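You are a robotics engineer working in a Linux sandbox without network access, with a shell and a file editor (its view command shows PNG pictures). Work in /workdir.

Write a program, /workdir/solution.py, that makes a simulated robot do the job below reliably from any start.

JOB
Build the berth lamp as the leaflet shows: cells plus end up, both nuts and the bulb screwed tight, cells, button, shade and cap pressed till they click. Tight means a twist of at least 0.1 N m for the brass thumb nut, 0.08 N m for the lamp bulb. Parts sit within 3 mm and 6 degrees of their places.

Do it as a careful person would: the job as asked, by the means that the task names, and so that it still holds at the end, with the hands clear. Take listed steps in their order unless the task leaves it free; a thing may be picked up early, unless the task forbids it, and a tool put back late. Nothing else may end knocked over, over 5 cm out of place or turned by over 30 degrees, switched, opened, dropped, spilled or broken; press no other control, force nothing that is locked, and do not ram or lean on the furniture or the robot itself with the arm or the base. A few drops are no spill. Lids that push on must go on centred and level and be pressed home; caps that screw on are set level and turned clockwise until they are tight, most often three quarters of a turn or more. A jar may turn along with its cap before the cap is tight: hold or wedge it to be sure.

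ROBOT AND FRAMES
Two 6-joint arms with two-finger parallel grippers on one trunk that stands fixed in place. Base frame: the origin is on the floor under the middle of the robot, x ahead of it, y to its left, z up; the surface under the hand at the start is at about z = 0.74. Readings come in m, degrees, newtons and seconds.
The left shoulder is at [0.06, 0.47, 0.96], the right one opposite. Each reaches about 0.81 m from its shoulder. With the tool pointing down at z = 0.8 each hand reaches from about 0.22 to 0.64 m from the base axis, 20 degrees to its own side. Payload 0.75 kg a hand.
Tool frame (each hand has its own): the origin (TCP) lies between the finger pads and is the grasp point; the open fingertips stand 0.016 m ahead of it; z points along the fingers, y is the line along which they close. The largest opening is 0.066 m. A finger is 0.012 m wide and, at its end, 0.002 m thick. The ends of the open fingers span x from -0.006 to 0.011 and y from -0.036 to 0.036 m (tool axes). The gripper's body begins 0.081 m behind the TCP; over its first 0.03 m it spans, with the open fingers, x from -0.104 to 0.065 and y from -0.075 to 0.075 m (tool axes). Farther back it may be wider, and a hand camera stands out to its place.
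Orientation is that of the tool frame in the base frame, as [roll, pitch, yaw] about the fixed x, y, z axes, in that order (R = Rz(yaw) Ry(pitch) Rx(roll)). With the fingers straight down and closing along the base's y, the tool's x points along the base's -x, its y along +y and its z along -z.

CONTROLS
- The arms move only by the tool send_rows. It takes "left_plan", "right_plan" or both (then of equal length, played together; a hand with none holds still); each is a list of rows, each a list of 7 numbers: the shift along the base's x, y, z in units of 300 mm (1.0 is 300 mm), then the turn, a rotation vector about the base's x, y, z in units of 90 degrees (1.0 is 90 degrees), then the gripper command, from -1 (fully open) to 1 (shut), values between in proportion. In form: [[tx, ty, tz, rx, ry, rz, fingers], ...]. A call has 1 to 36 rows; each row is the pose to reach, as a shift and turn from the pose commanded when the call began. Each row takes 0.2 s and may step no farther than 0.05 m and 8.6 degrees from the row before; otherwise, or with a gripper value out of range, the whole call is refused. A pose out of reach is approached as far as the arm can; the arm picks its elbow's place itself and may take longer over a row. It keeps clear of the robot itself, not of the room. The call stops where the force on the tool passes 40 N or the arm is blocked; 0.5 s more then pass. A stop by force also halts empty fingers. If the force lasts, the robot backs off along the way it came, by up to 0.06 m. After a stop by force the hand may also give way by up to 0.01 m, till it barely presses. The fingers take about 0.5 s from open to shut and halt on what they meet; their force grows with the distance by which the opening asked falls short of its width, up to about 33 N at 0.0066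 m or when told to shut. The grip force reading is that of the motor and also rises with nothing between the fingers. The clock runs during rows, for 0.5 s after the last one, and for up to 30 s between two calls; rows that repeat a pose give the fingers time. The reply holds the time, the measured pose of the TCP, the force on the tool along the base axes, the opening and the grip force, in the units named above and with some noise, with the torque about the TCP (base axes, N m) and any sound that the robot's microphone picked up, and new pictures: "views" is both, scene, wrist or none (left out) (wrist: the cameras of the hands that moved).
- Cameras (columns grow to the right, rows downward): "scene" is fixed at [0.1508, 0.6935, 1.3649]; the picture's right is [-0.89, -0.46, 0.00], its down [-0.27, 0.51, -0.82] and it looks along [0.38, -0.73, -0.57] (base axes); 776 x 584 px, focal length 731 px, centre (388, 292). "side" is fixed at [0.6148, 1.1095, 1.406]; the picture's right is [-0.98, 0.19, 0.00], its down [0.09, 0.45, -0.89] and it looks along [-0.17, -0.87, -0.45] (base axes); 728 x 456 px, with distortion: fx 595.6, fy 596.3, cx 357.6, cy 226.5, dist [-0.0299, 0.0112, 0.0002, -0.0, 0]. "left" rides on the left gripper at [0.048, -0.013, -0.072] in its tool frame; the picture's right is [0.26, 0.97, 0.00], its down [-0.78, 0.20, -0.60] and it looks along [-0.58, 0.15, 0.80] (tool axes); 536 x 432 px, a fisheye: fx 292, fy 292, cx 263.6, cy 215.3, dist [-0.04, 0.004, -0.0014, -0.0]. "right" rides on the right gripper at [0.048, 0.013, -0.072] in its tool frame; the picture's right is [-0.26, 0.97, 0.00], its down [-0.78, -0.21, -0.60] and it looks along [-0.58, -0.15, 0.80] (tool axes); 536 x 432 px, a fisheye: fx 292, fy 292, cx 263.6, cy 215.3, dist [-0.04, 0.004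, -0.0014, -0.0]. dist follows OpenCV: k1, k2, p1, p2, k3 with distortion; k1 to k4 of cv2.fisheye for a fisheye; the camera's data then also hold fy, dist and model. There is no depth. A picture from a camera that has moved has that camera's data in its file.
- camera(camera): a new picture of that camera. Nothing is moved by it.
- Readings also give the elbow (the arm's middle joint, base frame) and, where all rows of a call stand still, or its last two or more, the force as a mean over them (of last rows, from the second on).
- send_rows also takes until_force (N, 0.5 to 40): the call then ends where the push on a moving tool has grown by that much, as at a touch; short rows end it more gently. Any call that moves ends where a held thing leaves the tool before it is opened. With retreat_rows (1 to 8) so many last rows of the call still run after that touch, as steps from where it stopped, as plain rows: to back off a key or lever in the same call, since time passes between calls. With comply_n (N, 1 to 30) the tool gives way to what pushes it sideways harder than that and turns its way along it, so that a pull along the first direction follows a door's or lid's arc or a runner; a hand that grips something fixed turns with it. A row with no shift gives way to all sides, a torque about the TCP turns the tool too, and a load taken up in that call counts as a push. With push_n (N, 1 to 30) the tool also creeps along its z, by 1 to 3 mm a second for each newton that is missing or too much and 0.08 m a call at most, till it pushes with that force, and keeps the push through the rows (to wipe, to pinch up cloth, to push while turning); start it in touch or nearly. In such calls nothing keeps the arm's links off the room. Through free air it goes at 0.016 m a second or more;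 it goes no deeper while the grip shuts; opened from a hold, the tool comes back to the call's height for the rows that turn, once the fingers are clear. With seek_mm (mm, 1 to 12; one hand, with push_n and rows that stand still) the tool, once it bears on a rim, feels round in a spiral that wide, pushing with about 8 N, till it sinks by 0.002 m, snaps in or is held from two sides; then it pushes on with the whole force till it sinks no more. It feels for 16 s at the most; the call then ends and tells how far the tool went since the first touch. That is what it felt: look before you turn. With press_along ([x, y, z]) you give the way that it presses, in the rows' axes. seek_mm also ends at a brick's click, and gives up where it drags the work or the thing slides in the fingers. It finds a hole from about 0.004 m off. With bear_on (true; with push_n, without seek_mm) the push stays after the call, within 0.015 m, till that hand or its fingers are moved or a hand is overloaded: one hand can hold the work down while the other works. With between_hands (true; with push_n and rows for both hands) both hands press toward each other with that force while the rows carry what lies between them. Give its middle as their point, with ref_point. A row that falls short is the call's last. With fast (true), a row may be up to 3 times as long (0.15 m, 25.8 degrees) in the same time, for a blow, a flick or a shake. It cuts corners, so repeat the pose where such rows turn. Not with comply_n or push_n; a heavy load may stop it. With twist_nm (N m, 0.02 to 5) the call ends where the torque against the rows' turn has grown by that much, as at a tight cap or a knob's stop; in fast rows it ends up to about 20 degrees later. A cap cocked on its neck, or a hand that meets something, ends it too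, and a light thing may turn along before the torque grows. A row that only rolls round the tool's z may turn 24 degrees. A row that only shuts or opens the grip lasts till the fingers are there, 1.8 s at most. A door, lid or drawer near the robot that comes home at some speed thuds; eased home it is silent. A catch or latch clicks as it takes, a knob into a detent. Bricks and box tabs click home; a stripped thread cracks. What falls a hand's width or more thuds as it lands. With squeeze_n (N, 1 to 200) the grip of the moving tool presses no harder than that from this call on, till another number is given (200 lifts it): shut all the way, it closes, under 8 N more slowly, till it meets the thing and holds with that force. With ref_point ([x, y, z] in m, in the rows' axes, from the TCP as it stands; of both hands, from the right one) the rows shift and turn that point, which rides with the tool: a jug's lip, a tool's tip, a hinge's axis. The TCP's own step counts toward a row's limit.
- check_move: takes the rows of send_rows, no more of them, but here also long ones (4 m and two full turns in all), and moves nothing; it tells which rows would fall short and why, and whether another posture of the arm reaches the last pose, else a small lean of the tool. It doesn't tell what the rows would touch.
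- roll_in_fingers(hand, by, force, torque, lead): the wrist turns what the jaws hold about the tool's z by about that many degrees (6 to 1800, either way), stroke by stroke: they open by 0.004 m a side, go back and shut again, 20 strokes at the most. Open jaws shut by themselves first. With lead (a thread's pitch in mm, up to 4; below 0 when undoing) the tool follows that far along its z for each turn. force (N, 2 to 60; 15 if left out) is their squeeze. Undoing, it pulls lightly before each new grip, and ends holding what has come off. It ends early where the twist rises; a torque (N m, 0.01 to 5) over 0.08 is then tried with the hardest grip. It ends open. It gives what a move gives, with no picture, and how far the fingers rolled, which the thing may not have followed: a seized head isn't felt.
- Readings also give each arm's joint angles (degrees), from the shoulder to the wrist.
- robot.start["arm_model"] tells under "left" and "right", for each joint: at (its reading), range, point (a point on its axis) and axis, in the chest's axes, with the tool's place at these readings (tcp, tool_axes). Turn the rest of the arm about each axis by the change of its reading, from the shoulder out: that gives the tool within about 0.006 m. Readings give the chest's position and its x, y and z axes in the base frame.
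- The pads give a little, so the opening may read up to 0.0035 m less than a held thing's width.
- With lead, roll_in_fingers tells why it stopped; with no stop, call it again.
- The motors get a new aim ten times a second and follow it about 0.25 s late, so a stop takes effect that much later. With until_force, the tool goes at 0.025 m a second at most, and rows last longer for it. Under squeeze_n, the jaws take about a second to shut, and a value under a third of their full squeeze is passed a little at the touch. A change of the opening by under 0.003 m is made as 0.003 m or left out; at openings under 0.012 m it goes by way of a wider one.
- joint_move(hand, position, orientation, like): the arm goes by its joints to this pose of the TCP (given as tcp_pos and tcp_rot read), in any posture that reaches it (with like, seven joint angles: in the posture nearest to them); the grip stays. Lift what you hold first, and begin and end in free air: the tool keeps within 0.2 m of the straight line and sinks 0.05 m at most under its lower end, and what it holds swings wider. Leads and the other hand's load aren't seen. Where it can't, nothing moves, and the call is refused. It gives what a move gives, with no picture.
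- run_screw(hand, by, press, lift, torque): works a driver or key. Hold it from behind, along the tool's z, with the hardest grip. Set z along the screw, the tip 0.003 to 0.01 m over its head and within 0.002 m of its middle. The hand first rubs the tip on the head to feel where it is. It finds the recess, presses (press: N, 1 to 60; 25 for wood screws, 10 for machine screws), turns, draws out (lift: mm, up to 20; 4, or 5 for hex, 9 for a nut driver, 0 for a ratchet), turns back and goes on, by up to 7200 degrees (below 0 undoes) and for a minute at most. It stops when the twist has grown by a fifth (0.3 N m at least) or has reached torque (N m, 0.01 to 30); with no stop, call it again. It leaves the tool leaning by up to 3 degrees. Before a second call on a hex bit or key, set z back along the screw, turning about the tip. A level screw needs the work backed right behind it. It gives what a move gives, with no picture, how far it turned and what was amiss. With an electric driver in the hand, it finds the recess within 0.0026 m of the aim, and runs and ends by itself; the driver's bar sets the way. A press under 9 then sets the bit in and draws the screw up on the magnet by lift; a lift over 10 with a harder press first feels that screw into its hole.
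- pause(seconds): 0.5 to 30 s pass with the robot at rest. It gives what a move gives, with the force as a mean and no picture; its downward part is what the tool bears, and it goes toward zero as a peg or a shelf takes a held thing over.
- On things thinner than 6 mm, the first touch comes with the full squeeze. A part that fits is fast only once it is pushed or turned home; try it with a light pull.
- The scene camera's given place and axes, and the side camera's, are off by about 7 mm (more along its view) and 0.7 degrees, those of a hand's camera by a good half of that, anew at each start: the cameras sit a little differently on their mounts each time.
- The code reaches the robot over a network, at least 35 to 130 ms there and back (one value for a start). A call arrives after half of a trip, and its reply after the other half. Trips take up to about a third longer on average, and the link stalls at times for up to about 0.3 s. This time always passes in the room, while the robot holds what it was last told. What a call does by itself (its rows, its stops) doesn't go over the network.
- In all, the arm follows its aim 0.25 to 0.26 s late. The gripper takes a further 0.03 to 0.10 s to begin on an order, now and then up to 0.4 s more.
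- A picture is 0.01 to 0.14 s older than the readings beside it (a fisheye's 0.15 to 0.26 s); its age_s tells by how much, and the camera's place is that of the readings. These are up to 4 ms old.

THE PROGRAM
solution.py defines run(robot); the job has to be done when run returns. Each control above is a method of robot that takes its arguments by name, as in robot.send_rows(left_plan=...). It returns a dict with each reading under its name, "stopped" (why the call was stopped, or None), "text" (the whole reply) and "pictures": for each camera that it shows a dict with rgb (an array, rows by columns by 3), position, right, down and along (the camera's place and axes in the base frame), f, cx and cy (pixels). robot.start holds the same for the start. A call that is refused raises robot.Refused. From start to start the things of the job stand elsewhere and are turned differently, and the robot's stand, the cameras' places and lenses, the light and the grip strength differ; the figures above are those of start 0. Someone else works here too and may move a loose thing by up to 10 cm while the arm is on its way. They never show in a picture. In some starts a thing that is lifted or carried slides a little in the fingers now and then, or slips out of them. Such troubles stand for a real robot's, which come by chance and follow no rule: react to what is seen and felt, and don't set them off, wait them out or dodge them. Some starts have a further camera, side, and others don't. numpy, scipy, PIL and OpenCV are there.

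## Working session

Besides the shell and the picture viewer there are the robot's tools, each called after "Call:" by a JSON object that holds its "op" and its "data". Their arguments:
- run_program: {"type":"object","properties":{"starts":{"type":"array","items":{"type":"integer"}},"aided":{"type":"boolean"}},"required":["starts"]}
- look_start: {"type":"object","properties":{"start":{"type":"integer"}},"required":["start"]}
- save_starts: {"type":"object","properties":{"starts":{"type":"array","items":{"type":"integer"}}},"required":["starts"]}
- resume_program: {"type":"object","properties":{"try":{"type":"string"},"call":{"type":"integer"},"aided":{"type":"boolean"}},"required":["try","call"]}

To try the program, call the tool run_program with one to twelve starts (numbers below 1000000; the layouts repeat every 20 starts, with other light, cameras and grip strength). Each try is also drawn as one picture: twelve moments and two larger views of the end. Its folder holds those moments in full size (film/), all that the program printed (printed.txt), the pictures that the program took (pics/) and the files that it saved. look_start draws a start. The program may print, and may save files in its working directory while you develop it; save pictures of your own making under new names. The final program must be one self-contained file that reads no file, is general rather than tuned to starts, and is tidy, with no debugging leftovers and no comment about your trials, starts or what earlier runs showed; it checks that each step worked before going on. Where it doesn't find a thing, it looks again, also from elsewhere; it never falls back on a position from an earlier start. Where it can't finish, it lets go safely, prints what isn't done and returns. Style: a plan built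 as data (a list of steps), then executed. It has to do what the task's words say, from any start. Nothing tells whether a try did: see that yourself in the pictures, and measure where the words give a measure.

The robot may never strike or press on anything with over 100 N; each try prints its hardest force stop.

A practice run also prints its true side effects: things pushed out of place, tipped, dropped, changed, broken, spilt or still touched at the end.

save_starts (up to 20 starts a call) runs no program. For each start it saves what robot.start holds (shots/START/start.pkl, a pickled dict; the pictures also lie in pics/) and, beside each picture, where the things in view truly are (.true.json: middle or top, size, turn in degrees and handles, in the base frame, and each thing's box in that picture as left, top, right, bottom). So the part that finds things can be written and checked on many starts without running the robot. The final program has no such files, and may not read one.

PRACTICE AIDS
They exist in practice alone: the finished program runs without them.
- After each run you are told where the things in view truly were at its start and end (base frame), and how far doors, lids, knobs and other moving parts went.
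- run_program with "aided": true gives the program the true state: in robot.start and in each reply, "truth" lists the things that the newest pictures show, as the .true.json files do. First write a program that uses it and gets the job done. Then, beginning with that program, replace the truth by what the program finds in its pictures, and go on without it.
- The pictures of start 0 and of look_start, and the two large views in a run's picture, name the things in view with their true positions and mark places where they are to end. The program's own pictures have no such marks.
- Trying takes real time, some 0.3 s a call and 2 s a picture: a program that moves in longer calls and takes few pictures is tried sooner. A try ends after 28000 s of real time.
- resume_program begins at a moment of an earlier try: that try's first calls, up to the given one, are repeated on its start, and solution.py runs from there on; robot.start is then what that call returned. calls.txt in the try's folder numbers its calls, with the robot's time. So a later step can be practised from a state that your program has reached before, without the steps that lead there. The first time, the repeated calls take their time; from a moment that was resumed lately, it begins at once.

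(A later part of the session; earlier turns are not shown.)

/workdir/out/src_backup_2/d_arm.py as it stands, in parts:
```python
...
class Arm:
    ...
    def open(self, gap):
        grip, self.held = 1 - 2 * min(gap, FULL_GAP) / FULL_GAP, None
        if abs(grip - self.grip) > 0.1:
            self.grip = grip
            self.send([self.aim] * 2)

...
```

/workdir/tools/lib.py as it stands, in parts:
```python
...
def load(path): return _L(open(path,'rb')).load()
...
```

```bash
cd /workdir && cat src/d_arm.py
```

```text
# ---------------------------------------------------------------- arms

class Failed(Exception):
    """A step did not work this time."""


UPPER_ARM, ELBOW_OFFSET = np.hypot(0.05955, 0.3), np.arctan2(0.05955, 0.3)
FOREARM, HAND_LENGTH = 0.3, 0.19974
STIFFNESS = np.array([139, 230, 375, 49, 120, 15])
LIFT = np.eye(6)[1]
FULL_GAP = 0.066
RESOLUTION = np.repeat([0.1 * MM, 0.01 * DEG], 3)
COMB = np.interp(np.arange(20), [0, 3, 10, 19], [0, 1.5, -2, 2.5]) * MM


def stated_pose(position, angles):
    return pose(position, Rotation.from_euler('xyz', angles, degrees=True).as_matrix())


def gravity_load(q):
    """The torque of the arm's weight on each joint."""
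    _, lift, elbow, roll, bend, _ = np.moveaxis(q, -1, 0)
    sine, cosine = np.sin(lift + elbow), np.cos(lift + elbow)
    at_elbow = 4.2 * sine + 0.9 * (np.cos(bend) * sine + np.sin(bend) * np.cos(roll) * cosine)
    return np.stack([0 * lift, 6.7 * np.sin(lift + ELBOW_OFFSET) + at_elbow, at_elbow,
                     -0.9 * np.sin(bend) * np.sin(roll) * sine,
                     0.9 * (np.sin(bend) * cosine + np.cos(bend) * np.cos(roll) * sine), 0 * lift], -1)


class Chain:
    """An arm's geometry as its motors read it."""

    def __init__(self, shoulder):
        self.shoulder = np.asarray(shoulder, float)
        self.signs = np.where([1, 0, 0, 1, 0, 1], -np.sign(shoulder[1]), 1)

    def forward(self, q):
        a = np.moveaxis(q * self.signs, -1, 0)
        base = about(2, a[0])
        upper, fore = base @ about(1, a[1] + ELBOW_OFFSET), base @ about(1, a[1] + a[2])
        hand = fore @ about(2, a[3]) @ about(1, a[4]) @ about(2, a[5])
        return pose(self.shoulder + (UPPER_ARM * upper + FOREARM * fore + HAND_LENGTH * hand)[..., 2], hand)

    def backward(self, T):
        """The posture for a tool pose; out of reach, the arm is stretched."""
        x, y, z = np.moveaxis(T[..., :3, 3] - HAND_LENGTH * T[..., :3, 2] - self.shoulder, -1, 0)
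        cosine = (x * x + y * y + z * z - UPPER_ARM ** 2 - FOREARM ** 2) / (2 * UPPER_ARM * FOREARM)
        elbow, swing = np.arccos(np.clip(cosine, -1, 1)), np.arctan2(y, x)
        lift = np.arctan2(np.hypot(x, y), z) - np.arctan2(FOREARM * np.sin(elbow), UPPER_ARM + FOREARM * np.cos(elbow))
        M = np.swapaxes(about(2, swing) @ about(1, lift + elbow), -1, -2) @ T[..., :3, :3]
        return self.signs * np.stack([swing, lift - ELBOW_OFFSET, elbow + ELBOW_OFFSET,
                                      np.arctan2(M[..., 1, 2], M[..., 0, 2]), np.arccos(np.clip(M[..., 2, 2], -1, 1)),
                                      np.arctan2(M[..., 2, 1], -M[..., 2, 0])], -1)

    def rates(self, q, point=(0, 0, 0)):
        """How a point of the tool shifts, and how the tool turns, as each joint turns."""
        poses = self.forward(q + 1e-6 * np.eye(7, 6, -1)) @ pose(point)
        return np.array([difference(T, poses[0]) for T in poses[1:]]).T / 1e-6


def strain(q):
    """A cost of postures that grows toward the joints' limits and the arm's dead points."""
    low, high = np.array([[-100, -60, 30, -115, 16, -168], [130, 67.5, 150, 115, 120, 168]]) * DEG
    margin = np.minimum(q - low, high - q) / (np.array([20, 12, 25, 70, 30, 60]) * DEG)
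    return np.where(margin.min(-1) < 0, np.inf, (np.maximum(1 - margin, 0) ** 2).sum(-1))


class Calibration:
    """A Kalman filter that learns from the hand camera's fitted poses where the tool truly is."""

    OFFSET, SAG, BASE, MOUNT, LOCAL = (slice(6 * k, 6 * k + 6) for k in range(5))
    ROUGHNESS = spread(0.5, 0.12)

    def __init__(self, chain, mount, mount_covariance):
        self.chain, self.first_mount = chain, mount
        self.state = np.zeros(30)
        self.covariance = block_diag(np.diag((np.array([0.7, 0.7, 0.7, 2.5, 2.5, 2.5]) * DEG) ** 2),
                                     np.diag((np.array([0, 0.06, 0.12, 0.6, 0.6, 0]) * DEG) ** 2),
                                     spread([15, 15, 8], [0.3, 0.3, 1.2]), mount_covariance, self.ROUGHNESS)
        self.last = None

    def base(self, state):
        middle = pose([0.45, 0, TABLE_Z])
        return nudged(middle, state[self.BASE]) @ inverse(middle)

    def tool(self, q, state=None):
        state = self.state if state is None else state
        true = q + state[self.OFFSET] + state[self.SAG] * gravity_load(q)
        return nudged(self.base(state) @ self.chain.forward(true), state[self.LOCAL])

    def mount(self, state=None):
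        return nudged(self.first_mount, (self.state if state is None else state)[self.MOUNT])

    def posture(self, T):
        true = self.chain.backward(inverse(self.base(self.state)) @ nudged(T, -self.state[self.LOCAL]))
        q = true - self.state[self.OFFSET]
        return q - self.state[self.SAG] * gravity_load(q)

    def forget(self, kept):
        fade = np.ones(len(self.state))
        fade[self.LOCAL] = kept
        self.state, self.covariance = self.state * fade, self.covariance * np.outer(fade, fade)
        self.covariance[self.LOCAL, self.LOCAL] += (1 - kept ** 2) * self.ROUGHNESS

    def expect(self, q):
        """The camera's pose in this posture, and its covariance."""
        if self.last is not None:
            self.forget(0.97 * np.exp(-norm(q - self.last)))
        poses = [self.tool(q, s) @ self.mount(s) for s in self.state + 1e-6 * np.eye(31, 30, -1)]
        self.last, self.expected = q, poses[0]
        self.rates = np.array([difference(T, poses[0]) for T in poses[1:]]).T / 1e-6
        return poses[0], self.rates @ self.covariance @ self.rates.T

    def learn(self, camera, covariance):
        prior = self.rates @ self.covariance @ self.rates.T
        gain = self.covariance @ self.rates.T @ np.linalg.inv(prior)
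        self.state = self.state + gain @ difference(camera, self.expected)
        self.covariance = self.covariance - gain @ (prior - covariance) @ gain.T


class Friction:
    """The joints sag, and stick till their aim leads them by some angle. This learns by how much."""

    SAG = np.array([0, 0.18, 0.06, 0.1, 0.1, 0]) * DEG
    SCATTER = np.array([0.07, 0.17, 0.2, 0.1, 0.18, 0.12]) * DEG

    def __init__(self):
        self.state = np.array([[0, lead] for lead in (0.16, 1.17, 0.43, 0.16, 0.25, 0.2)]) * DEG
        self.covariance = np.array([np.diag([0.2 * DEG, 0.3 * lead]) ** 2 for lead in self.state[:, 1]])

    def aim(self, q, directions=0):
        bias, lead = self.state.T
        return q - self.SAG * gravity_load(q) + bias + directions * lead

    def learn(self, aim, q, directions):
        """Takes where the joints stopped under this aim, coming from these directions."""
        surprise = aim - self.aim(q, directions)
        for j in np.flatnonzero(directions):
            rate, P = np.array([1, directions[j]]), self.covariance[j]
            variance = rate @ P @ rate + self.SCATTER[j] ** 2
            gain = P @ rate / max(variance, surprise[j] ** 2 / 4)
            self.state[j] += gain * surprise[j]
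            self.covariance[j] = P - np.outer(gain, rate @ P) + np.diag([0.3, 0.15]) ** 2 * self.SCATTER[j] ** 2


class Arm:
    """Moves one arm to true poses."""

    def __init__(self, robot, side):
        self.robot, self.side = robot, side
        self.chain = Chain(np.add(robot.start['arm_model'][side]['point'][1], robot.start['chest position']).round(3))
        self.friction, self.clicked = Friction(), False
        self.read(robot.start)
        mount = inverse(self.chain.forward(self.q)) @ View(robot.start['pictures'][side]).pose
        self.calibration = Calibration(self.chain, mount, spread(3.5, 0.35))
        self.lose_aim()
        self.grip = -1.0
        self.held = self.in_hand = self.as_taken = self.grey = None
        self.roll = np.eye(6)[5] * self.chain.signs
        self.outward, self.parked, self.held_gap = np.sign(self.chain.shoulder[1]), False, 0.0

    def read(self, reply):
        self.reply = reply
        reading = lambda name: np.array(reply[f'{self.side}_{name}'], float)
        q = np.delete(reading('joint angles'), 2) * DEG
        T = stated_pose(reading('tcp_pos'), reading('tcp_rot'))
        weights = 1 / np.repeat([0.1 * MM, 0.05 * DEG], 3)
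        rows = np.vstack([self.chain.rates(q) * weights[:, None], np.eye(6) / (0.04 * DEG)])
        self.q = q + np.linalg.lstsq(rows, np.r_[weights * difference(T, self.chain.forward(q)), np.zeros(6)], None)[0]
        self.gap = float(reading('finger_gap'))
        self.clicked |= 'snap' in (reply.get('heard') or '')

    @property
    def tool(self):
        return self.calibration.tool(self.q)

    def posture(self, T):
        return self.calibration.posture(T)

    def call(self, control, **arguments):
        self.read(getattr(self.robot, control)(**arguments))
        if self.held:
            self.held.pose = self.tool @ self.in_hand
            if self.gap < 0.6 * self.held_gap:
                lost, self.held = self.held, None
                lost.fall()
                self.lose_aim()
                raise Failed(f'the {lost.kind.name} slipped out of the fingers')
        return self.reply

    def lose_aim(self):
        """After a call that has moved the aim by itself."""
        self.aim, self.aim_known = self.friction.aim(self.q), False
        self.commanded = self.chain.forward(self.aim)

    def regain_aim(self):
        """Gives the motors a known aim again, where the arm stands."""
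        if not self.aim_known:
            self.lose_aim()
            position = self.commanded[:3, 3].round(4)
            angles = Rotation.from_matrix(self.commanded[:3, :3]).as_euler('xyz', degrees=True).round(1)
            self.call('joint_move', hand=self.side, position=position.tolist(), orientation=angles.tolist(),
                      like=np.insert(self.aim / DEG, 2, 0).tolist())
            self.commanded, self.aim_known = stated_pose(position, angles), True

    def send(self, aims, **options):
        """Plays these joint aims, one a row, with more rows where a step is too long. Tells whether all were played.

        The robot rounds each row, so the commanded pose is kept by the rounded rows lest the two drift apart.
        """
        steps = []
        for before, aim in zip([self.aim, *aims], aims):
            step = difference(self.chain.forward(aim), self.chain.forward(before))
            turning = norm(step[3:]) / 8 if np.any(aim[:5] != before[:5]) else abs(aim[5] - before[5]) / 20
            count = int(max(norm(step[:3]) / 0.046, turning / DEG)) + 1
            steps += [before + (aim - before) * k / count for k in range(1, count + 1)]
        for first in range(0, len(steps), 36):
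            batch = np.array(steps[first:first + 36])
            rows = np.rint([difference(T, self.commanded) / RESOLUTION for T in self.chain.forward(batch)]) * RESOLUTION
            plan = [[*(row / np.repeat([0.3, 90 * DEG], 3)).tolist(), float(self.grip)] for row in rows]
            self.call('send_rows', **{f'{self.side}_plan': plan}, views='none', **options)
            self.aim, self.commanded = batch[-1], nudged(self.commanded, rows[-1])
            if self.reply['stopped'] or 'out of reach' in self.reply['text']:
                self.lose_aim()
                return False
        return True

    def aims(self, postures):
        """The aims that lead each moving joint through these postures, and the joints' last directions."""
        directions, turned, aims = np.zeros(6), self.q, []
        for q in postures:
            moving = np.abs(q - turned) > 0.02 * DEG
            directions, turned = np.where(moving, np.sign(q - turned), directions), np.where(moving, q, turned)
            aims.append(self.friction.aim(q, directions))
        return aims, directions

    def follow(self, postures, free=True):
        """Goes through these postures and lets the joints rest; in free air that teaches their friction."""
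        before = self.q
        aims, directions = self.aims(postures)
        if not self.send(aims + aims[-1:] * 2 + [self.friction.aim(postures[-1])]):
            raise Failed(f'the {self.side} arm was stopped on its way')
        if free and self.aim_known:
            moved = (self.q - before) * directions > 0.05 * DEG
            self.friction.learn(aims[-1], self.q, directions * (moved | (np.abs(postures[-1] - before) > 0.5 * DEG)))

    def line(self, T, pace):
        """The postures along the straight way to T, pace metres apart."""
        start = self.tool
        step = difference(T, start)
        count = int(max(norm(step[:3]) / pace, norm(step[3:]) / (6 * DEG))) + 1
        return list(self.posture(np.array([nudged(start, step * k / count) for k in range(1, count + 1)])))

    def go(self, T, pace=0.015, free=True):
        self.follow(self.line(T, pace), free)

    def exerting(self, force, point):
        """What the aim needs more for a point of the tool to exert this force."""
        return self.chain.rates(self.q, point)[:3].T @ force / STIFFNESS

    def push(self, force, point):
        """Pushes with a point of the tool, gradually and without leaving the place."""
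        way = np.linalg.solve(self.chain.rates(self.q, point), np.r_[unit(force), 0, 0, 0])
        aim = self.friction.aim(self.q, np.tanh(2 * way)) + self.exerting(force, point)
        self.send([self.aim + (aim - self.aim) * min(k / 4, 1) for k in range(1, 7)])

    def bearing(self, push, point):
        """The aim at which the shoulder is about to sink, and a point of the tool bears down with that push."""
        return self.friction.aim(self.q, LIFT) + self.exerting(-push * EZ, point)

    def comb(self, point, middle, reach=1.8 * MM, push=3.0):
        """Bears down, and slides a point of the tool to and fro about a middle, line by line. Yields after each line.

        The wrist alone does that: along the lines by its bend, which is stiff, and across them by its roll.
        """
        wrist = np.eye(6)[3:5]
        start, rates = self.bearing(push, point), self.chain.rates(self.q, point)[:2] @ wrist.T
        turned, rows = np.zeros(2), [start] * 3
        for k, (line, last) in enumerate(zip(COMB, [-1, *COMB])):
            if not self.send(rows):
                raise Failed(f'the {self.side} hand was stopped while feeling for a hole')
            yield
            directions = np.array([np.sign(line - last), (-1) ** k])
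            error = np.linalg.solve(rates, (middle - apply(self.tool, point))[:2])
            turned += error + np.array([line, directions[1] * reach]) / np.linalg.norm(rates, axis=0)
            aim = start + (turned + directions * self.friction.state[3:5, 1]) @ wrist
            rows = [*np.linspace(self.aim, aim, 8)[1:], aim]

    def twist(self, angle, pace, pitch, push):
        """Turns the last joint alone, clockwise and by steps, while the shoulder bears down and follows a thread.

        Yields the torque that the motor reads after each step.
        """
        start, way = self.bearing(push, TIP), self.roll - LIFT * pitch / (2 * np.pi) / self.chain.rates(self.q)[2, 1]
        for turned in np.arange(pace, angle + DEG, pace):
            if not self.send([start + way * turned] * 3):
                raise Failed(f'the {self.side} hand was stopped while screwing')
            yield -self.chain.forward(self.q)[:3, 2] @ self.reply[f'{self.side}_torque']

    def unwind(self, angle):
        """Turns the last joint alone to an angle, counted clockwise."""
        self.send([self.aim + self.roll * (angle - self.aim @ self.roll)] * 3)

    def relax(self):
        self.send([self.friction.aim(self.q)] * 2)

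    def lowered(self, point, z):
        """The posture in which the shoulder alone has brought a point of the tool to the height z."""
        q = self.q
        for _ in range(3):
            q = q + LIFT * (z - apply(self.calibration.tool(q), point)[2]) / self.chain.rates(q, point)[2, 1]
        return q

    def take_aim(self, T, point, slack, tilt, height, tries=12):
        """Hovers so that lowering the shoulder alone would bring a point of the tool to its place at pose T.

        Sticking joints move by jumps, so each try turns only those that are worth the risk.
        Tells whether that came within slack (mm) and tilt (degrees).
        """
        goal, scale = T @ pose(point), np.array([slack, slack, 0.2, tilt, tilt, tilt]) * np.repeat([MM, DEG], 3)
        for attempt in range(tries + 1):
            landing = self.lowered(point, goal[2, 3])
            error = difference(goal, self.calibration.tool(landing) @ pose(point)) / scale
            if max(norm(error[:2]), norm(error[3:5]), abs(error[5])) < 1 or attempt == tries:
                return attempt < tries
            rates = self.chain.rates(landing, point) / scale[:, None]
            rates = rates - np.outer(rates[:, 1], rates[2] / rates[2, 1])
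            risks = 0.5 * ((rates * Friction.SCATTER) ** 2).sum(0) + 0.05
            options = []
            for chosen in list(itertools.product((0, 1), (0,), *[(0, 1)] * 4))[1:]:
                used = rates * chosen
                step = np.linalg.solve(used.T @ used + np.eye(6) / (4 * DEG) ** 2, used.T @ error)
                options.append((norm(error - rates @ step) ** 2 + risks @ chosen, step))
            q = self.q + min(options, key=lambda option: option[0])[1]
            too_high = apply(self.calibration.tool(q), point)[2] - goal[2, 3] - height
            if abs(too_high) > 0.3 * height:
                q = q - LIFT * too_high / self.chain.rates(q, point)[2, 1]
            self.follow([q])

    def land(self, T, point, slack, tilt, height=5 * MM):
        """Comes down from above to a pose, as exactly as slack (mm) at a point of the tool and tilt (degrees) ask."""
        self.go(shifted(T, height * EZ), 0.008)
        self.take_aim(T, point, slack, tilt, height)
        self.follow([self.lowered(point, apply(T, point)[2])], free=False)

    def open(self, gap):
        grip, self.held = 1 - 2 * min(gap, FULL_GAP) / FULL_GAP, None
        if abs(grip - self.grip) > 0.1:
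            self.grip = grip
            self.send([self.aim] * 2)

    def release(self, play=10 * MM):
        """Opens the fingers by a little, if they are shut."""
        if self.grip == 1:
            self.open(self.gap + play)

    def shut_on(self, width, name, squeeze=200):
        self.grip = 1.0
        self.send([self.aim], squeeze_n=squeeze)
        if not -4 * MM < self.gap - width < 2.5 * MM:
            raise Failed(f'the fingers missed the {name}')

    def hold(self, part):
        """The fingers have shut on the part, and so have drawn its middle to theirs."""
        self.held, self.in_hand, self.held_gap = part, inverse(self.tool) @ part.pose, self.gap
        self.in_hand[1, 3] -= apply(self.in_hand, part.kind.middle)[1]
        self.as_taken = self.in_hand
```

```bash
cd /workdir && cat src/z_dev.py && cat tools/fake.py | head -150 && cat tools/fake_hooks.py && cat tools/lib.py
```

```text
# ---------------------------------------------------------------- dev harness
import pickle, time, os, traceback
np.set_printoptions(precision=2, suppress=True, linewidth=200)
U = np.repeat([MM, DEG], 3)


class Recorder:
    def __init__(s, robot):
        s.robot, s.start, s.Refused, s.n, s.log, s.t = robot, robot.start, robot.Refused, 0, [], robot.start['time_s']
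        s.truth = robot.start.get('truth')

    def __getattr__(s, name):
        def call(**a):
            s.n += 1
            r = getattr(s.robot, name)(**a)
            s.t = r.get('time_s', s.t); s.truth = r.get('truth') or s.truth
            s.log.append({**{k: v for k, v in r.items() if k not in ('pictures', 'truth')}, 'call': name, 'args': a, 'n': s.n})
            return r
        return call

    def __reduce__(s):
        return (int, (0,))


DETAIL = open('detail.txt', 'w')
def note(*a):
    print('[%d %.0fs]' % (REC.n, REC.t), *a, file=DETAIL, flush=True)
def say(*a):
    note(*a); print('[%d %.0fs]' % (REC.n, REC.t), *a)
def extras(r):
    return {k: v for k, v in r.items() if not k.startswith(('left_', 'right_', 'chest', 'left joints', 'right joints', 'truth', 'text', 'pictures', 'time_s', 'arm_model', 'stopped in')) and v is not None}
def show(arm, tag):
    note(tag, arm.side, 'tcp', arm.tool[:3, 3] / MM, 'F', np.array(arm.reply[arm.side + '_contact_force']), 'gap %.1f' % (arm.gap / MM), extras(arm.reply))

FITS = []
_finely = Fit.finely
def finely(s, *a, **k):
    _finely(s, *a, **k)
    v = s.views[-1]
    FITS.append(dict(n=REC.n, pose=v.pose, grey=v.grey, share=s.share, hits=s.hits, edges=s.edges,
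                     bodies=[(b.solids, b.pose) for b in s.bodies], others=[(b.solids, b.pose) for b in s.others],
                     riders=[(b.solids, b.pose) for b in v.riders]))
    return s
Fit.finely = finely


def plain(x):
    if isinstance(x, Solid):
        return {'class': type(x).__name__, **{k: plain(v) for k, v in vars(x).items()}}
    if isinstance(x, dict):
        return {k: plain(v) for k, v in x.items()}
    if isinstance(x, (list, tuple)):
        return type(x)(plain(v) for v in x)
    return x


import io
class Saver(pickle.Pickler):
    def persistent_id(s, o):
        if isinstance(o, Recorder): return 'REC'
        if isinstance(o, type) and globals().get(o.__name__) is o: return o.__name__
        return SHARED.get(id(o))
class Loader(pickle.Unpickler):
    def persistent_load(s, name): return REC if name == 'REC' else globals()[name]
SHARED = {id(v): k for k, v in list(globals().items()) if k.isupper() and (isinstance(v, list) and v and isinstance(v[0], Solid) or type(v).__name__ == 'Kind')}
def dump(o, name):
    with open(name, 'wb') as f: Saver(f).dump(o)
def checkpoint(bench, tag):
    dump(bench, 'state_%d.pkl' % REC.n); note('CHECKPOINT', tag)
def resume(path):
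    bench = Loader(open(path, 'rb')).load(); REC.n = int(path.split('_')[-1][:-4])
    if not hasattr(bench, 'placed'):
        bench.placed = {s.name: p for s, p in zip(PLAN, [p for p in bench.parts if p.carrier])}; bench.upset = False
        bench.busy = next((a for a in bench.arms if not a.parked), bench.arms[0])
        for a in bench.arms: a.clicked = False
    bench.__dict__.setdefault('vain', []); bench.__dict__.setdefault('clutter', [Body(CLOTHS, bench.board.pose)])
    for a in bench.arms:
        if not hasattr(a, 'commanded'): a.lose_aim(); a.friction = Friction(); a.regain_aim()
    return bench
def true_things():
    T = {}
    for t in REC.truth or []: T[t['name'], tuple(t.get('centre', ()))] = t
    return [t for t in T.values() if 'yaw' in t]

MOVES = []
_learn = Friction.learn
def learn(s, aim, q, directions):
    MOVES.append((REC.n, id(s), aim, q, directions, s.state.copy(), aim - s.aim(q, directions))); _learn(s, aim, q, directions)
Friction.learn = learn

LOOKS = {}
_picture = Bench.picture
def picture(s, arm):
    f = io.BytesIO(); Saver(f).dump(s); LOOKS[REC.n + 1] = (f.getvalue(), arm.side, true_things())
    v = _picture(s, arm); v.n = REC.n; return v
Bench.picture = picture

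_register = Bench.register
def register(s, view, *a):
    before = view.arm.tool; f = _register(s, view, *a)
    note('   look', view.arm.side, 'share %.2f' % f.share, 'board %d/%d lamp %d/%d' % (f.hits[0], f.edges[0], f.hits[1:].sum(), f.edges[1:].sum()), 'corr', difference(view.arm.tool, before) / U, *(['foot', s.foot.place / MM, '%.1f' % (azimuth(s.foot.pose[:3, 0]) / DEG)] if s.foot else []))
    return f
Bench.register = register


_confirm = Bench.confirm
def confirm(s, part, view):
    before = part.pose; ok = _confirm(s, part, view); note('   confirm', ok, difference(part.pose, before) / U); return ok
Bench.confirm = confirm
_take_aim = Arm.take_aim
def take_aim(s, T, point, *a, **k):
    n = REC.n; ok = _take_aim(s, T, point, *a, **k)
    note('   aim', ok, 'tries', REC.n - n, difference(s.calibration.tool(s.lowered(point, apply(T, point)[2])) @ pose(point), T @ pose(point)) / U); return ok
Arm.take_aim = take_aim


def wrap_method(cls, name, after=None, before=None):
    f = getattr(cls, name)
    def g(s, *a, **k):
        b = before(s, *a, **k) if before else None
        r = f(s, *a, **k)
        if after: after(s, r, b, *a, **k)
        return r
    setattr(cls, name, g)
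def wrap_steps(cls, name, each):
    f = getattr(cls, name)
    def g(s, *a, **k):
        for r in f(s, *a, **k):
            each(s, r, *a, **k); yield r
    setattr(cls, name, g)
short = lambda step: step.kind.name[-3:]
wrap_method(Handler, 'best_move', lambda s, r, b, part, *a: note('plan', part.kind.name, part.middle / MM, 'tilt %.0f' % (part.tilt / DEG), r[3].side, 'cost %.1f lean %.0f' % (r[0], lean_of(r[2]) / DEG)))
wrap_method(Handler, 'stage', before=lambda s, part: note('stage', part.kind.name))
wrap_method(Handler, 'set_down', before=lambda s, arm: note('set down', arm.held.kind.name))
wrap_method(Handler, 'survey', lambda s, r, b, p: note('survey', p / MM, 'missing', [k.name for k in s.missing()]))
wrap_method(Handler, 'inspect', lambda s, r, b, p: note('inspect', p.kind.name, r, p.middle / MM, 'tilt %.0f' % (p.tilt / DEG), 'moved', (p.middle - b) / MM), lambda s, p: p.middle)
wrap_method(Handler, 'lamp_place', lambda s, r, b: note('lamp place', r / MM))
wrap_method(Handler, 'fetch_foot', lambda s, r, b: (say('foot', s.foot.place / MM, true_foot()), checkpoint(s, 'foot')))
wrap_method(Arm, 'land', lambda s, r, b, T, point, *a: note('   landed', (apply(s.tool, point) - apply(T, point)) / MM))
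wrap_method(Arm, 'shut_on', lambda s, r, b, w, name, *a: show(s, 'shut on ' + name))
wrap_method(Bench, 'fit_load', lambda s, r, b, v, h, shift, angle: note('   load', shift, 'share %.2f' % r[0].share, r[0].hits, 'moved', difference(r[1], v.arm.in_hand) / U))
wrap_method(Builder, 'watch', lambda s, r, b, arm: note('   watched', apply(inverse(s.foot.pose), arm.held.place) / MM, 'tilt %.1f' % (arm.held.tilt / DEG), truth_of(arm.held.kind.name[-3:])[-3:]))
wrap_steps(Arm, 'comb', lambda s, r, point, middle, *a: note('      comb', (apply(s.tool, point) - middle) / MM))
wrap_steps(Arm, 'twist', lambda s, r, angle, pace, *a: note('      tq%d %.2f gap %.1f' % (round(pace / DEG), r, s.gap / MM), s.tool[:3, 3] / MM, s.reply.get('heard') or ''))
wrap_method(Builder, 'sink', lambda s, r, b, arm, step, f: note('   sunk', step.name, apply(inverse(s.site(step)), arm.held.place) / MM))
wrap_method(Builder, 'take', lambda s, r, b, step: checkpoint(s, 'taken ' + step.name))
wrap_method(Arm, 'push', lambda s, r, b, force, point: show(s, 'push %.0f' % norm(force)))
wrap_method(Builder, 'measure', lambda s, r, b, arm, step, part, rise: note('   measured', step.name, r, '%.1f share %.2f' % (s.height(step, part) / MM, FITS[-1]['share']), truth_of(short(step))[-3:], true_foot()))
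wrap_method(Builder, 'tighten', lambda s, r, b, arm, step, part: say('   twist %.2f' % r))
wrap_method(Builder, 'mount', lambda s, r, b, step: (say(step.name, '%.1f' % (s.height(step, s.placed[step.name]) / MM), *truth_of(short(step))[-1:]), checkpoint(s, 'done ' + step.name)))
_init = Failed.__init__
def failed(s, text): note('FAILED', text); print('[%d]' % REC.n, end=' '); _init(s, text)
Failed.__init__ = failed

_run = run
def run(robot):
    global REC
    REC = Recorder(robot); t0 = time.process_time()
    try:
        (globals().get('experiment') or _run)(REC)
    except Exception:
        print(traceback.format_exc()[-900:]); note(traceback.format_exc())
    finally:
        pickle.dump(REC.log, open('log.pkl', 'wb')); dump(FITS, 'fits.pkl'); dump(MOVES, 'moves.pkl'); dump(LOOKS, 'looks.pkl'); note('cpu', time.process_time() - t0)


def truth_of(name):
    T = true_things(); f = [t for t in T if t['name'] == 'lamp foot']
    if not f: return []
    R = about(2, (f[0]['yaw'] + 90) * DEG); o = np.array(f[0]['centre']) * 1000 + R @ [15, 0, -37]
    return [(*((np.array(t['centre']) * 1000 - o) @ R).round().astype(int).tolist(), t['tilt'], int(t['yaw'])) for t in T if t['name'].endswith(name) and norm((np.array(t['centre']) * 1000 - o)[:2]) < 90]


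def true_foot():
    return [(*(np.array(t['centre'][:2]) * 1000).round().astype(int).tolist(), int(t['yaw']) + 90, t['tilt']) for t in true_things() if t['name'] == 'lamp foot']
"""Offline stand-in for the robot: for catching crashes and planner failures only."""
exec(open('/workdir/tools/lib.py').read())
import runpy, time
RGB={GREY:(135,139,135),MAT:(86,110,84),WOOD:(170,130,75),BLUE:(60,100,175),GREEN:(45,125,70),WHITE:(215,210,195),CREAM:(215,205,170),BRASS:(135,112,48),DARK:(44,45,42),STEEL:(118,114,102),HOLE:(30,28,22),ANY:(12,12,11)}
RGB[LABEL]=RGB[WHITE]; LUT=np.array([RGB[k] for k in range(13)],float)
NAMES = {'green cell': CELL, 'brass thumb nut': NUT, 'lamp bulb': BULB, 'dimmer button': BUTTON, 'shade cap': CAP, 'lamp shade': SHADE, 'contact plate': PLATE, 'lamp foot': FOOT}
class Refused(Exception): pass
class Fake:
    Refused=Refused
    def __init__(s,n,trouble=0):
        s.rng=np.random.default_rng(n); s.start=dict(start(n%20)); s.t=0; s.n=0; s.trouble=trouble
        T=truth(n%20 if n%20!=15 else 0); s.start['truth']=T
        c=[t for t in T if t['name']=='lamp foot'][0]['centre']; o=np.array([c[0]+.02+(.05 if n%20==15 else 0),c[1],.752])
        s.board=Body(BOARD.solids,pose(o)); s.table=Body([block(2000,2000,-10,0,MAT)],pose([.7,0,TABLE_Z])); s.parts=[]
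        for t in T:
            k=NAMES.get(t['name'])
            if not k: continue
            x,y,z=t['centre']; x+=(.05 if n%20==15 else 0)
            if k is FOOT: P=pose(o-.005*EX)
            elif k is PLATE: P=pose([x,y,.752],about(2,12*DEG))
            else:
                R=about(2,s.rng.uniform(0,6.28))@about(1,round(t['tilt']/90)*np.pi/2)
                P=k.resting(R,x,y,.755 if k is CELL and t['tilt']<10 else s.floor([x,y]))
            s.parts.append(Part(k,P))
        s.arms={}
        for p in s.parts:
            p.fixed=None
            if p.kind is BUTTON: p.solids=[rod(9.6,0,16,DARK,bores=[rod(3.5,0,11,ANY)])]
        for side in('left','right'):
            A=Arm(s,side); A.cmd=A.chain.forward(A.friction.aim(A.q)); A.true=copy.deepcopy(A.calibration); A.part=None; A.want=-1
            A.true.state=s.rng.multivariate_normal(np.zeros(30),A.true.covariance*.6); A.true.state[24:]=0; s.arms[side]=A
        s.foot=[p for p in s.parts if p.kind is FOOT][0]; s.sounds=[]
    def floor(s,p): return BOARD_Z if (np.abs(np.array(p[:2])-s.board.pose[:2,3])<BOARD_SIZE/2).all() else TABLE_Z
    def reply(s,**k):
        r={'time_s':s.t,'stopped':None,'text':' '.join(s.sounds),'pictures':{},'truth':s.start['truth'],**k}
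        if s.sounds: r['heard']=' '.join(s.sounds)
        s.sounds=[]
        for side,A in s.arms.items():
            T=A.chain.forward(A.q)
            r.update({side+'_tcp_pos':T[:3,3].round(4).tolist(),side+'_tcp_rot':Rotation.from_matrix(T[:3,:3]).as_euler('xyz',degrees=True).round(1).tolist(),side+'_joint angles':np.insert(A.q/DEG,2,0).round(1).tolist(),side+'_finger_gap':round(A.gap,4),side+'_contact_force':[0,0,0],side+'_torque':[0,0,s.rng.uniform(0,.08)+.17*(getattr(getattr(A,'part',None),'turned',0)>8)],side+'_grip_force':0})
        return r
    def step(s,A,grip):
        aim=A.chain.backward(A.cmd); lead=np.array([.2,1.3,.6,.15,.3,.25])*DEG
        rest=aim+Friction.SAG*gravity_load(aim); q=np.clip(A.q,rest-lead,rest+lead)
        A.q=q+(q!=A.q)*s.rng.normal(size=6)*Friction.SCATTER*.6
        if 'contact' in HOOKS: HOOKS['contact'](s,A)
        T=A.true.tool(A.q); want=(1-grip)/2*FULL_GAP
        if A.part is not None and want>A.gap+.002:
            p=A.part; A.part=None
            if 'release' in HOOKS: HOOKS['release'](s,A,p)
        if A.part is None and want<A.gap:
            for p in s.parts:
                pts=apply(inverse(T)@p.pose,skin(p.solids,3*MM)); pts=pts[(abs(pts[:,0]-.003)<.008)&(pts[:,2]>-.01)&(pts[:,2]<.0163)&(abs(pts[:,1])<A.gap/2+.001)]
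                if len(pts)>2 and np.ptp(pts[:,1])>want:
                    A.part=p; A.gap=np.ptp(pts[:,1]); A.hold=inverse(T)@p.pose
                    if p.fixed is None: A.hold[1,3]-=(pts[:,1].max()+pts[:,1].min())/2
                    break
        if A.part is None: A.gap=want
        elif A.part.fixed is None: A.part.pose=T@A.hold
        s.t+=.2
    def send_rows(s,left_plan=None,right_plan=None,views=None,**k):
        for side,plan in(('left',left_plan),('right',right_plan)):
            if plan is None: continue
            A=s.arms[side]; T0=A.cmd; assert 1<=len(plan)<=36
            for row in plan:
                T=nudged(T0,np.array(row[:6])*np.repeat([.3,90*DEG],3)); d=difference(T,A.cmd); assert norm(d[:3])<.0501 and norm(d[3:])<(24 if norm(d[:3])<1e-4 else 8.61)*DEG and abs(row[6])<=1,(d/U,row)
                A.cmd=T; s.step(A,row[6]); A.want=row[6]
                if A.part is not None and norm(d[:3])<.001 and norm((A.part.place-s.foot.place)[:2])<.05 and A.part.place[2]<.82: A.part.turned=getattr(A.part,'turned',0)+norm(d[3:])
        s.t+=.5; return s.reply()
    def joint_move(s,hand,position,orientation,like=None):
        A=s.arms[hand]; A.cmd=pose(position,Rotation.from_euler('xyz',orientation,degrees=True).as_matrix()); s.step(A,A.want); return s.reply()
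    def pause(s,seconds): s.t+=seconds; return s.reply()
    def roll_in_fingers(s,**k): return HOOKS['roll'](s,**k)
    def camera(s,camera):
        if camera=='scene': return {'pictures':{camera:s.start['pictures'][camera]}}
        A=s.arms[camera]; pic=dict(s.start['pictures'][camera]); v=View(pic); T=A.true.tool(A.q); v.pose=T@A.true.mount()
        px=np.mgrid[:432,:536][::-1].reshape(2,-1).T
        _,c,up,_,_=cast([s.table,s.board,*s.parts,Body(fingers(A.gap),T)],v.eye,v.rays(px))
        im=(LUT[c]*(1-np.where(c==DARK,.4,.2)*(1-np.clip(up,0,1)))[:,None]).reshape(432,536,3)
        pic['rgb']=np.clip(cv2.GaussianBlur(im,(0,0),.7)+s.rng.normal(size=im.shape)*1.5,0,255).astype(np.uint8)
        s.n+=1; cv2.imwrite('last.png',pic['rgb'][:,:,::-1]); return {'pictures':{camera:pic}}
HOOKS={}
if os.path.exists('/workdir/tools/fake_hooks.py'): exec(open('/workdir/tools/fake_hooks.py').read())
if __name__=='__main__':
    n=int(sys.argv[1]); d='/workdir/out/fake%d'%n; os.makedirs(d,exist_ok=True); os.chdir(d); t=time.time()
    f=Fake(n,*map(float,sys.argv[2:])); runpy.run_path('/workdir/solution.py')['run'](f); print('fake time %.0f, pictures %d, real %.0f'%(f.t,f.n,time.time()-t))
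def _release(s,A,p):
    if p.fixed is not None: return
    if p.kind is FOOT:
        s.off=None
        p.pose=pose([*p.place[:2],s.floor(p.place)],about(2,azimuth(p.pose[:3,0]))); return
    R=p.pose[:3,:3]; t=p.tilt; z=R[:,2]
    goal=EZ if t<.6 else -EZ if t>2.5 else unit(z*[1,1,0])
    if norm((p.middle-s.foot.place)[:2])<.09:
        l=apply(inverse(s.foot.pose),p.place); c=min(SITES,key=lambda c:norm(c-l[:2])); p.pose=s.foot.pose@pose([*c,SEAT[p.kind.name]*MM],about(2,0 if p.kind.is_round else np.round(azimuth((inverse(s.foot.pose)@p.pose)[:3,0])/np.pi)*np.pi)); p.fixed=1; return
    p.pose=p.kind.resting(turn_onto(z,goal)@R,*p.middle[:2],s.floor(p.middle))
SEAT={'cell':8.3,'contact plate':58.8,'thumb nut':61.6,'lamp bulb':64.3,'button':17.5,'lamp shade':18,'shade cap':129}
def _contact(s,A):
    p=A.part
    if p is s.foot:
        T=A.true.tool(A.q); s.off=getattr(s,'off',None) if getattr(s,'off',None) is not None else apply(T,TIP)-p.place; A.hold=inverse(T)@pose(apply(T,TIP)-s.off)
    elif p is not None and p.fixed is None:
        for _ in range(3):
            T=A.true.tool(A.q); l=apply(inverse(s.foot.pose),(T@A.hold)[:3,3]); d=SEAT[p.kind.name]*MM-l[2]
            if norm(l[:2])<.08 and d>0:
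                A.q=A.q+np.linalg.solve(A.chain.rates(A.q),np.r_[-.5*(l[:2]-min(SITES,key=lambda c:norm(c-l[:2]))),d,0,0,0])
                if d>.009 and not getattr(p,'clicked',0): p.clicked=1; s.sounds.append('snap')
SITES=np.array([*WELLS,*POSTS,PIN])*MM
HOOKS.update(release=_release,contact=_contact)
import sys, os, pickle, json, glob
sys.path.insert(0,'/workdir/tools')
import numpy as np, cv2
from mont import mont
from dev import dots, bgr, start, truth
_F=['a_geom','b_models','palette','c_view','d_arm','e_bench']+[os.path.basename(f)[:-3] for f in sorted(glob.glob('/workdir/src/[f-y]_*.py'))]
exec(''.join(open('/workdir/src/%s.py'%f).read() for f in _F))
np.set_printoptions(precision=2,suppress=True,linewidth=200)
U=np.repeat([MM,DEG],3)
class _L(pickle.Unpickler):
    def persistent_load(s, name): return None if name == 'REC' else globals()[name]
def load(path): return _L(open(path,'rb')).load()
def picture(f):
    p=json.load(open(f[:-4]+'.json')); p['rgb']=cv2.imread(f)[:,:,::-1]; return p
def pics_of(run):
    """call number -> picture file, for camera calls"""
    L=pickle.load(open(run+'/log.pkl','rb'))
    files=sorted((f for f in glob.glob(run+'/pics/*.png') if not os.path.basename(f).startswith('000')),key=lambda f:int(os.path.basename(f).split('_')[0]))
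    cams=[e for e in L if e['call']=='camera']
    return {e['n']:f for e,f in zip(cams,files)}
def overlay(view,bodies,others=(),z=1.5,gain=1.25):
    im=cv2.resize(np.clip(view.rgb[:,:,::-1]*gain,0,255).astype(np.uint8),None,fx=z,fy=z,interpolation=cv2.INTER_CUBIC)
    o=Outline(view,bodies,others,5.0)
    if len(o.owner):
        px=view.project(o.points()); off,tr=o.search(px,2,LENIENCE); good=(tr>.25)&(abs(off)<1)
        dots(im,px[good],(0,255,0),z,0.9); dots(im,px[~good],(0,0,255),z,0.9)
    return im
class Replay:
    def __init__(s,run):
        s.L={e['n']:e for e in pickle.load(open(run+'/log.pkl','rb'))}; s.P=pics_of(run); s.n=0
        s.start=start(int(run.split('start')[-1])%20) if os.path.exists('/workdir/shots/%s/start.pkl'%run.split('start')[-1]) else None
    def camera(s,camera): return {'pictures':{camera:picture(s.P[s.n])}}
```

```bash
cd /workdir && cat runs/027_start55/printed.txt | head -60; cat tools/reach.py; python - <<'E'
import json,glob
for s in range(20):
    f=glob.glob(f'/workdir/shots/{s}/pics/*scene*.true.json')
    if not f: print(s,'none'); continue
    t=json.load(open(f[0]))
    things=t if isinstance(t,list) else t.get('things',t)
    for x in things:
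        if 'foot' in str(x.get('name','')): print(s,{k:v for k,v in x.items() if k in('name','middle','top','turn','turn_deg')})
E
```

```text
[92] While bringing the foot within reach: the lamp foot did not come along.
[117] While bringing the foot within reach: the lamp foot did not come along.
[149 327s] foot [337.9   21.54 740.04] []
[187 390s] far cell 8.0
[248 503s] middle cell 8.0
[320 631s] near cell 8.0
[355 681s] contact plate 58.8
[593 1055s]    twist 0.27
[596 1060s] left nut 61.6
[845 1452s]    twist 0.22
[848 1456s] right nut 61.6
[983 1687s]    twist 0.24
[986 1692s] bulb 4.8
[1018 1752s] button 17.5
[1083 1862s] shade 18.0
[1120 1923s] cap 116.0
The lamp is built.
"""Plans a first move for every loose part of every layout (true places), offline."""
exec(open('/workdir/tools/fake.py').read().split("class Refused")[0])
class R: pass
def things(n):
    T={}
    for s in (n,n+20):
        for t in truth(s):
            if t['name'] in NAMES and not any(k[0]==t['name'] and norm(np.subtract(k[1],t['centre']))<.006 for k in T): T[t['name'],tuple(t['centre'])]=t
    return list(T.values())
for n in map(int,sys.argv[1:]):
    r=R(); r.start=start(n); b=Builder(r); b.find_board(View(r.start['pictures']['scene']))
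    T=things(n); bt=[t for t in truth(n)+truth(n+20) if t['name']=='lamp parts board'][0]
    d=np.r_[bt['centre'][:2],BOARD_Z]-b.board.place
    for body in [b.board,b.table,*b.clutter]: body.pose=shifted(body.pose,d)
    for t in T:
        k=NAMES[t['name']]; x,y,z=t['centre']
        if k is FOOT: P=pose([x+.015,y,BOARD_Z])
        elif k is PLATE: P=pose([x,y,.752],about(2,12*DEG))
        else:
            Rm=about(2,t['yaw']*DEG)@about(1,t['tilt']*DEG); P=pose([x,y,z],Rm)@pose(-k.middle)
        b.parts.append(Part(k,P))
    for a in b.arms: a.q=a.posture(hand_pose([0.28,0.42*a.outward,1.0]))
    b.foot.pose=pose(b.lamp_place()); out=[]
    for p in b.parts:
        if p.kind is FOOT: continue
        step=[s for s in PLAN if s.kind is p.kind][0]
        goals,costs=b.resting_places(p)
        c,_,take,arm=b.best_move(p,grips_of(p.kind,175 if p.kind.tumbles else 45),goals,costs)
        try: b.viewpoint(b.arm_for(p.middle),p.middle,(0,0,.05+p.kind.reach)); v=''
        except Failed: v=' NOVIEW'
        out.append('%s%s %.0f%s'%(p.kind.name[-4:],'' if p.tilt<.3 else '_',c,v)+(' (%.0f %.0f)'%tuple(p.middle[:2]/MM) if c>20 else ''))
    print(n,len(b.clutter),len(T),' | '.join(out),flush=True)
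0 {'name': 'lamp foot'}
1 {'name': 'lamp foot'}
2 {'name': 'lamp foot'}
3 {'name': 'lamp foot'}
4 {'name': 'lamp foot'}
5 {'name': 'lamp foot'}
6 {'name': 'lamp foot'}
7 {'name': 'lamp foot'}
8 {'name': 'lamp foot'}
9 {'name': 'lamp foot'}
10 {'name': 'lamp foot'}
11 {'name': 'lamp foot'}
12 {'name': 'lamp foot'}
13 {'name': 'lamp foot'}
14 {'name': 'lamp foot'}
16 {'name': 'lamp foot'}
17 {'name': 'lamp foot'}
18 {'name': 'lamp foot'}
19 {'name': 'lamp foot'}
```

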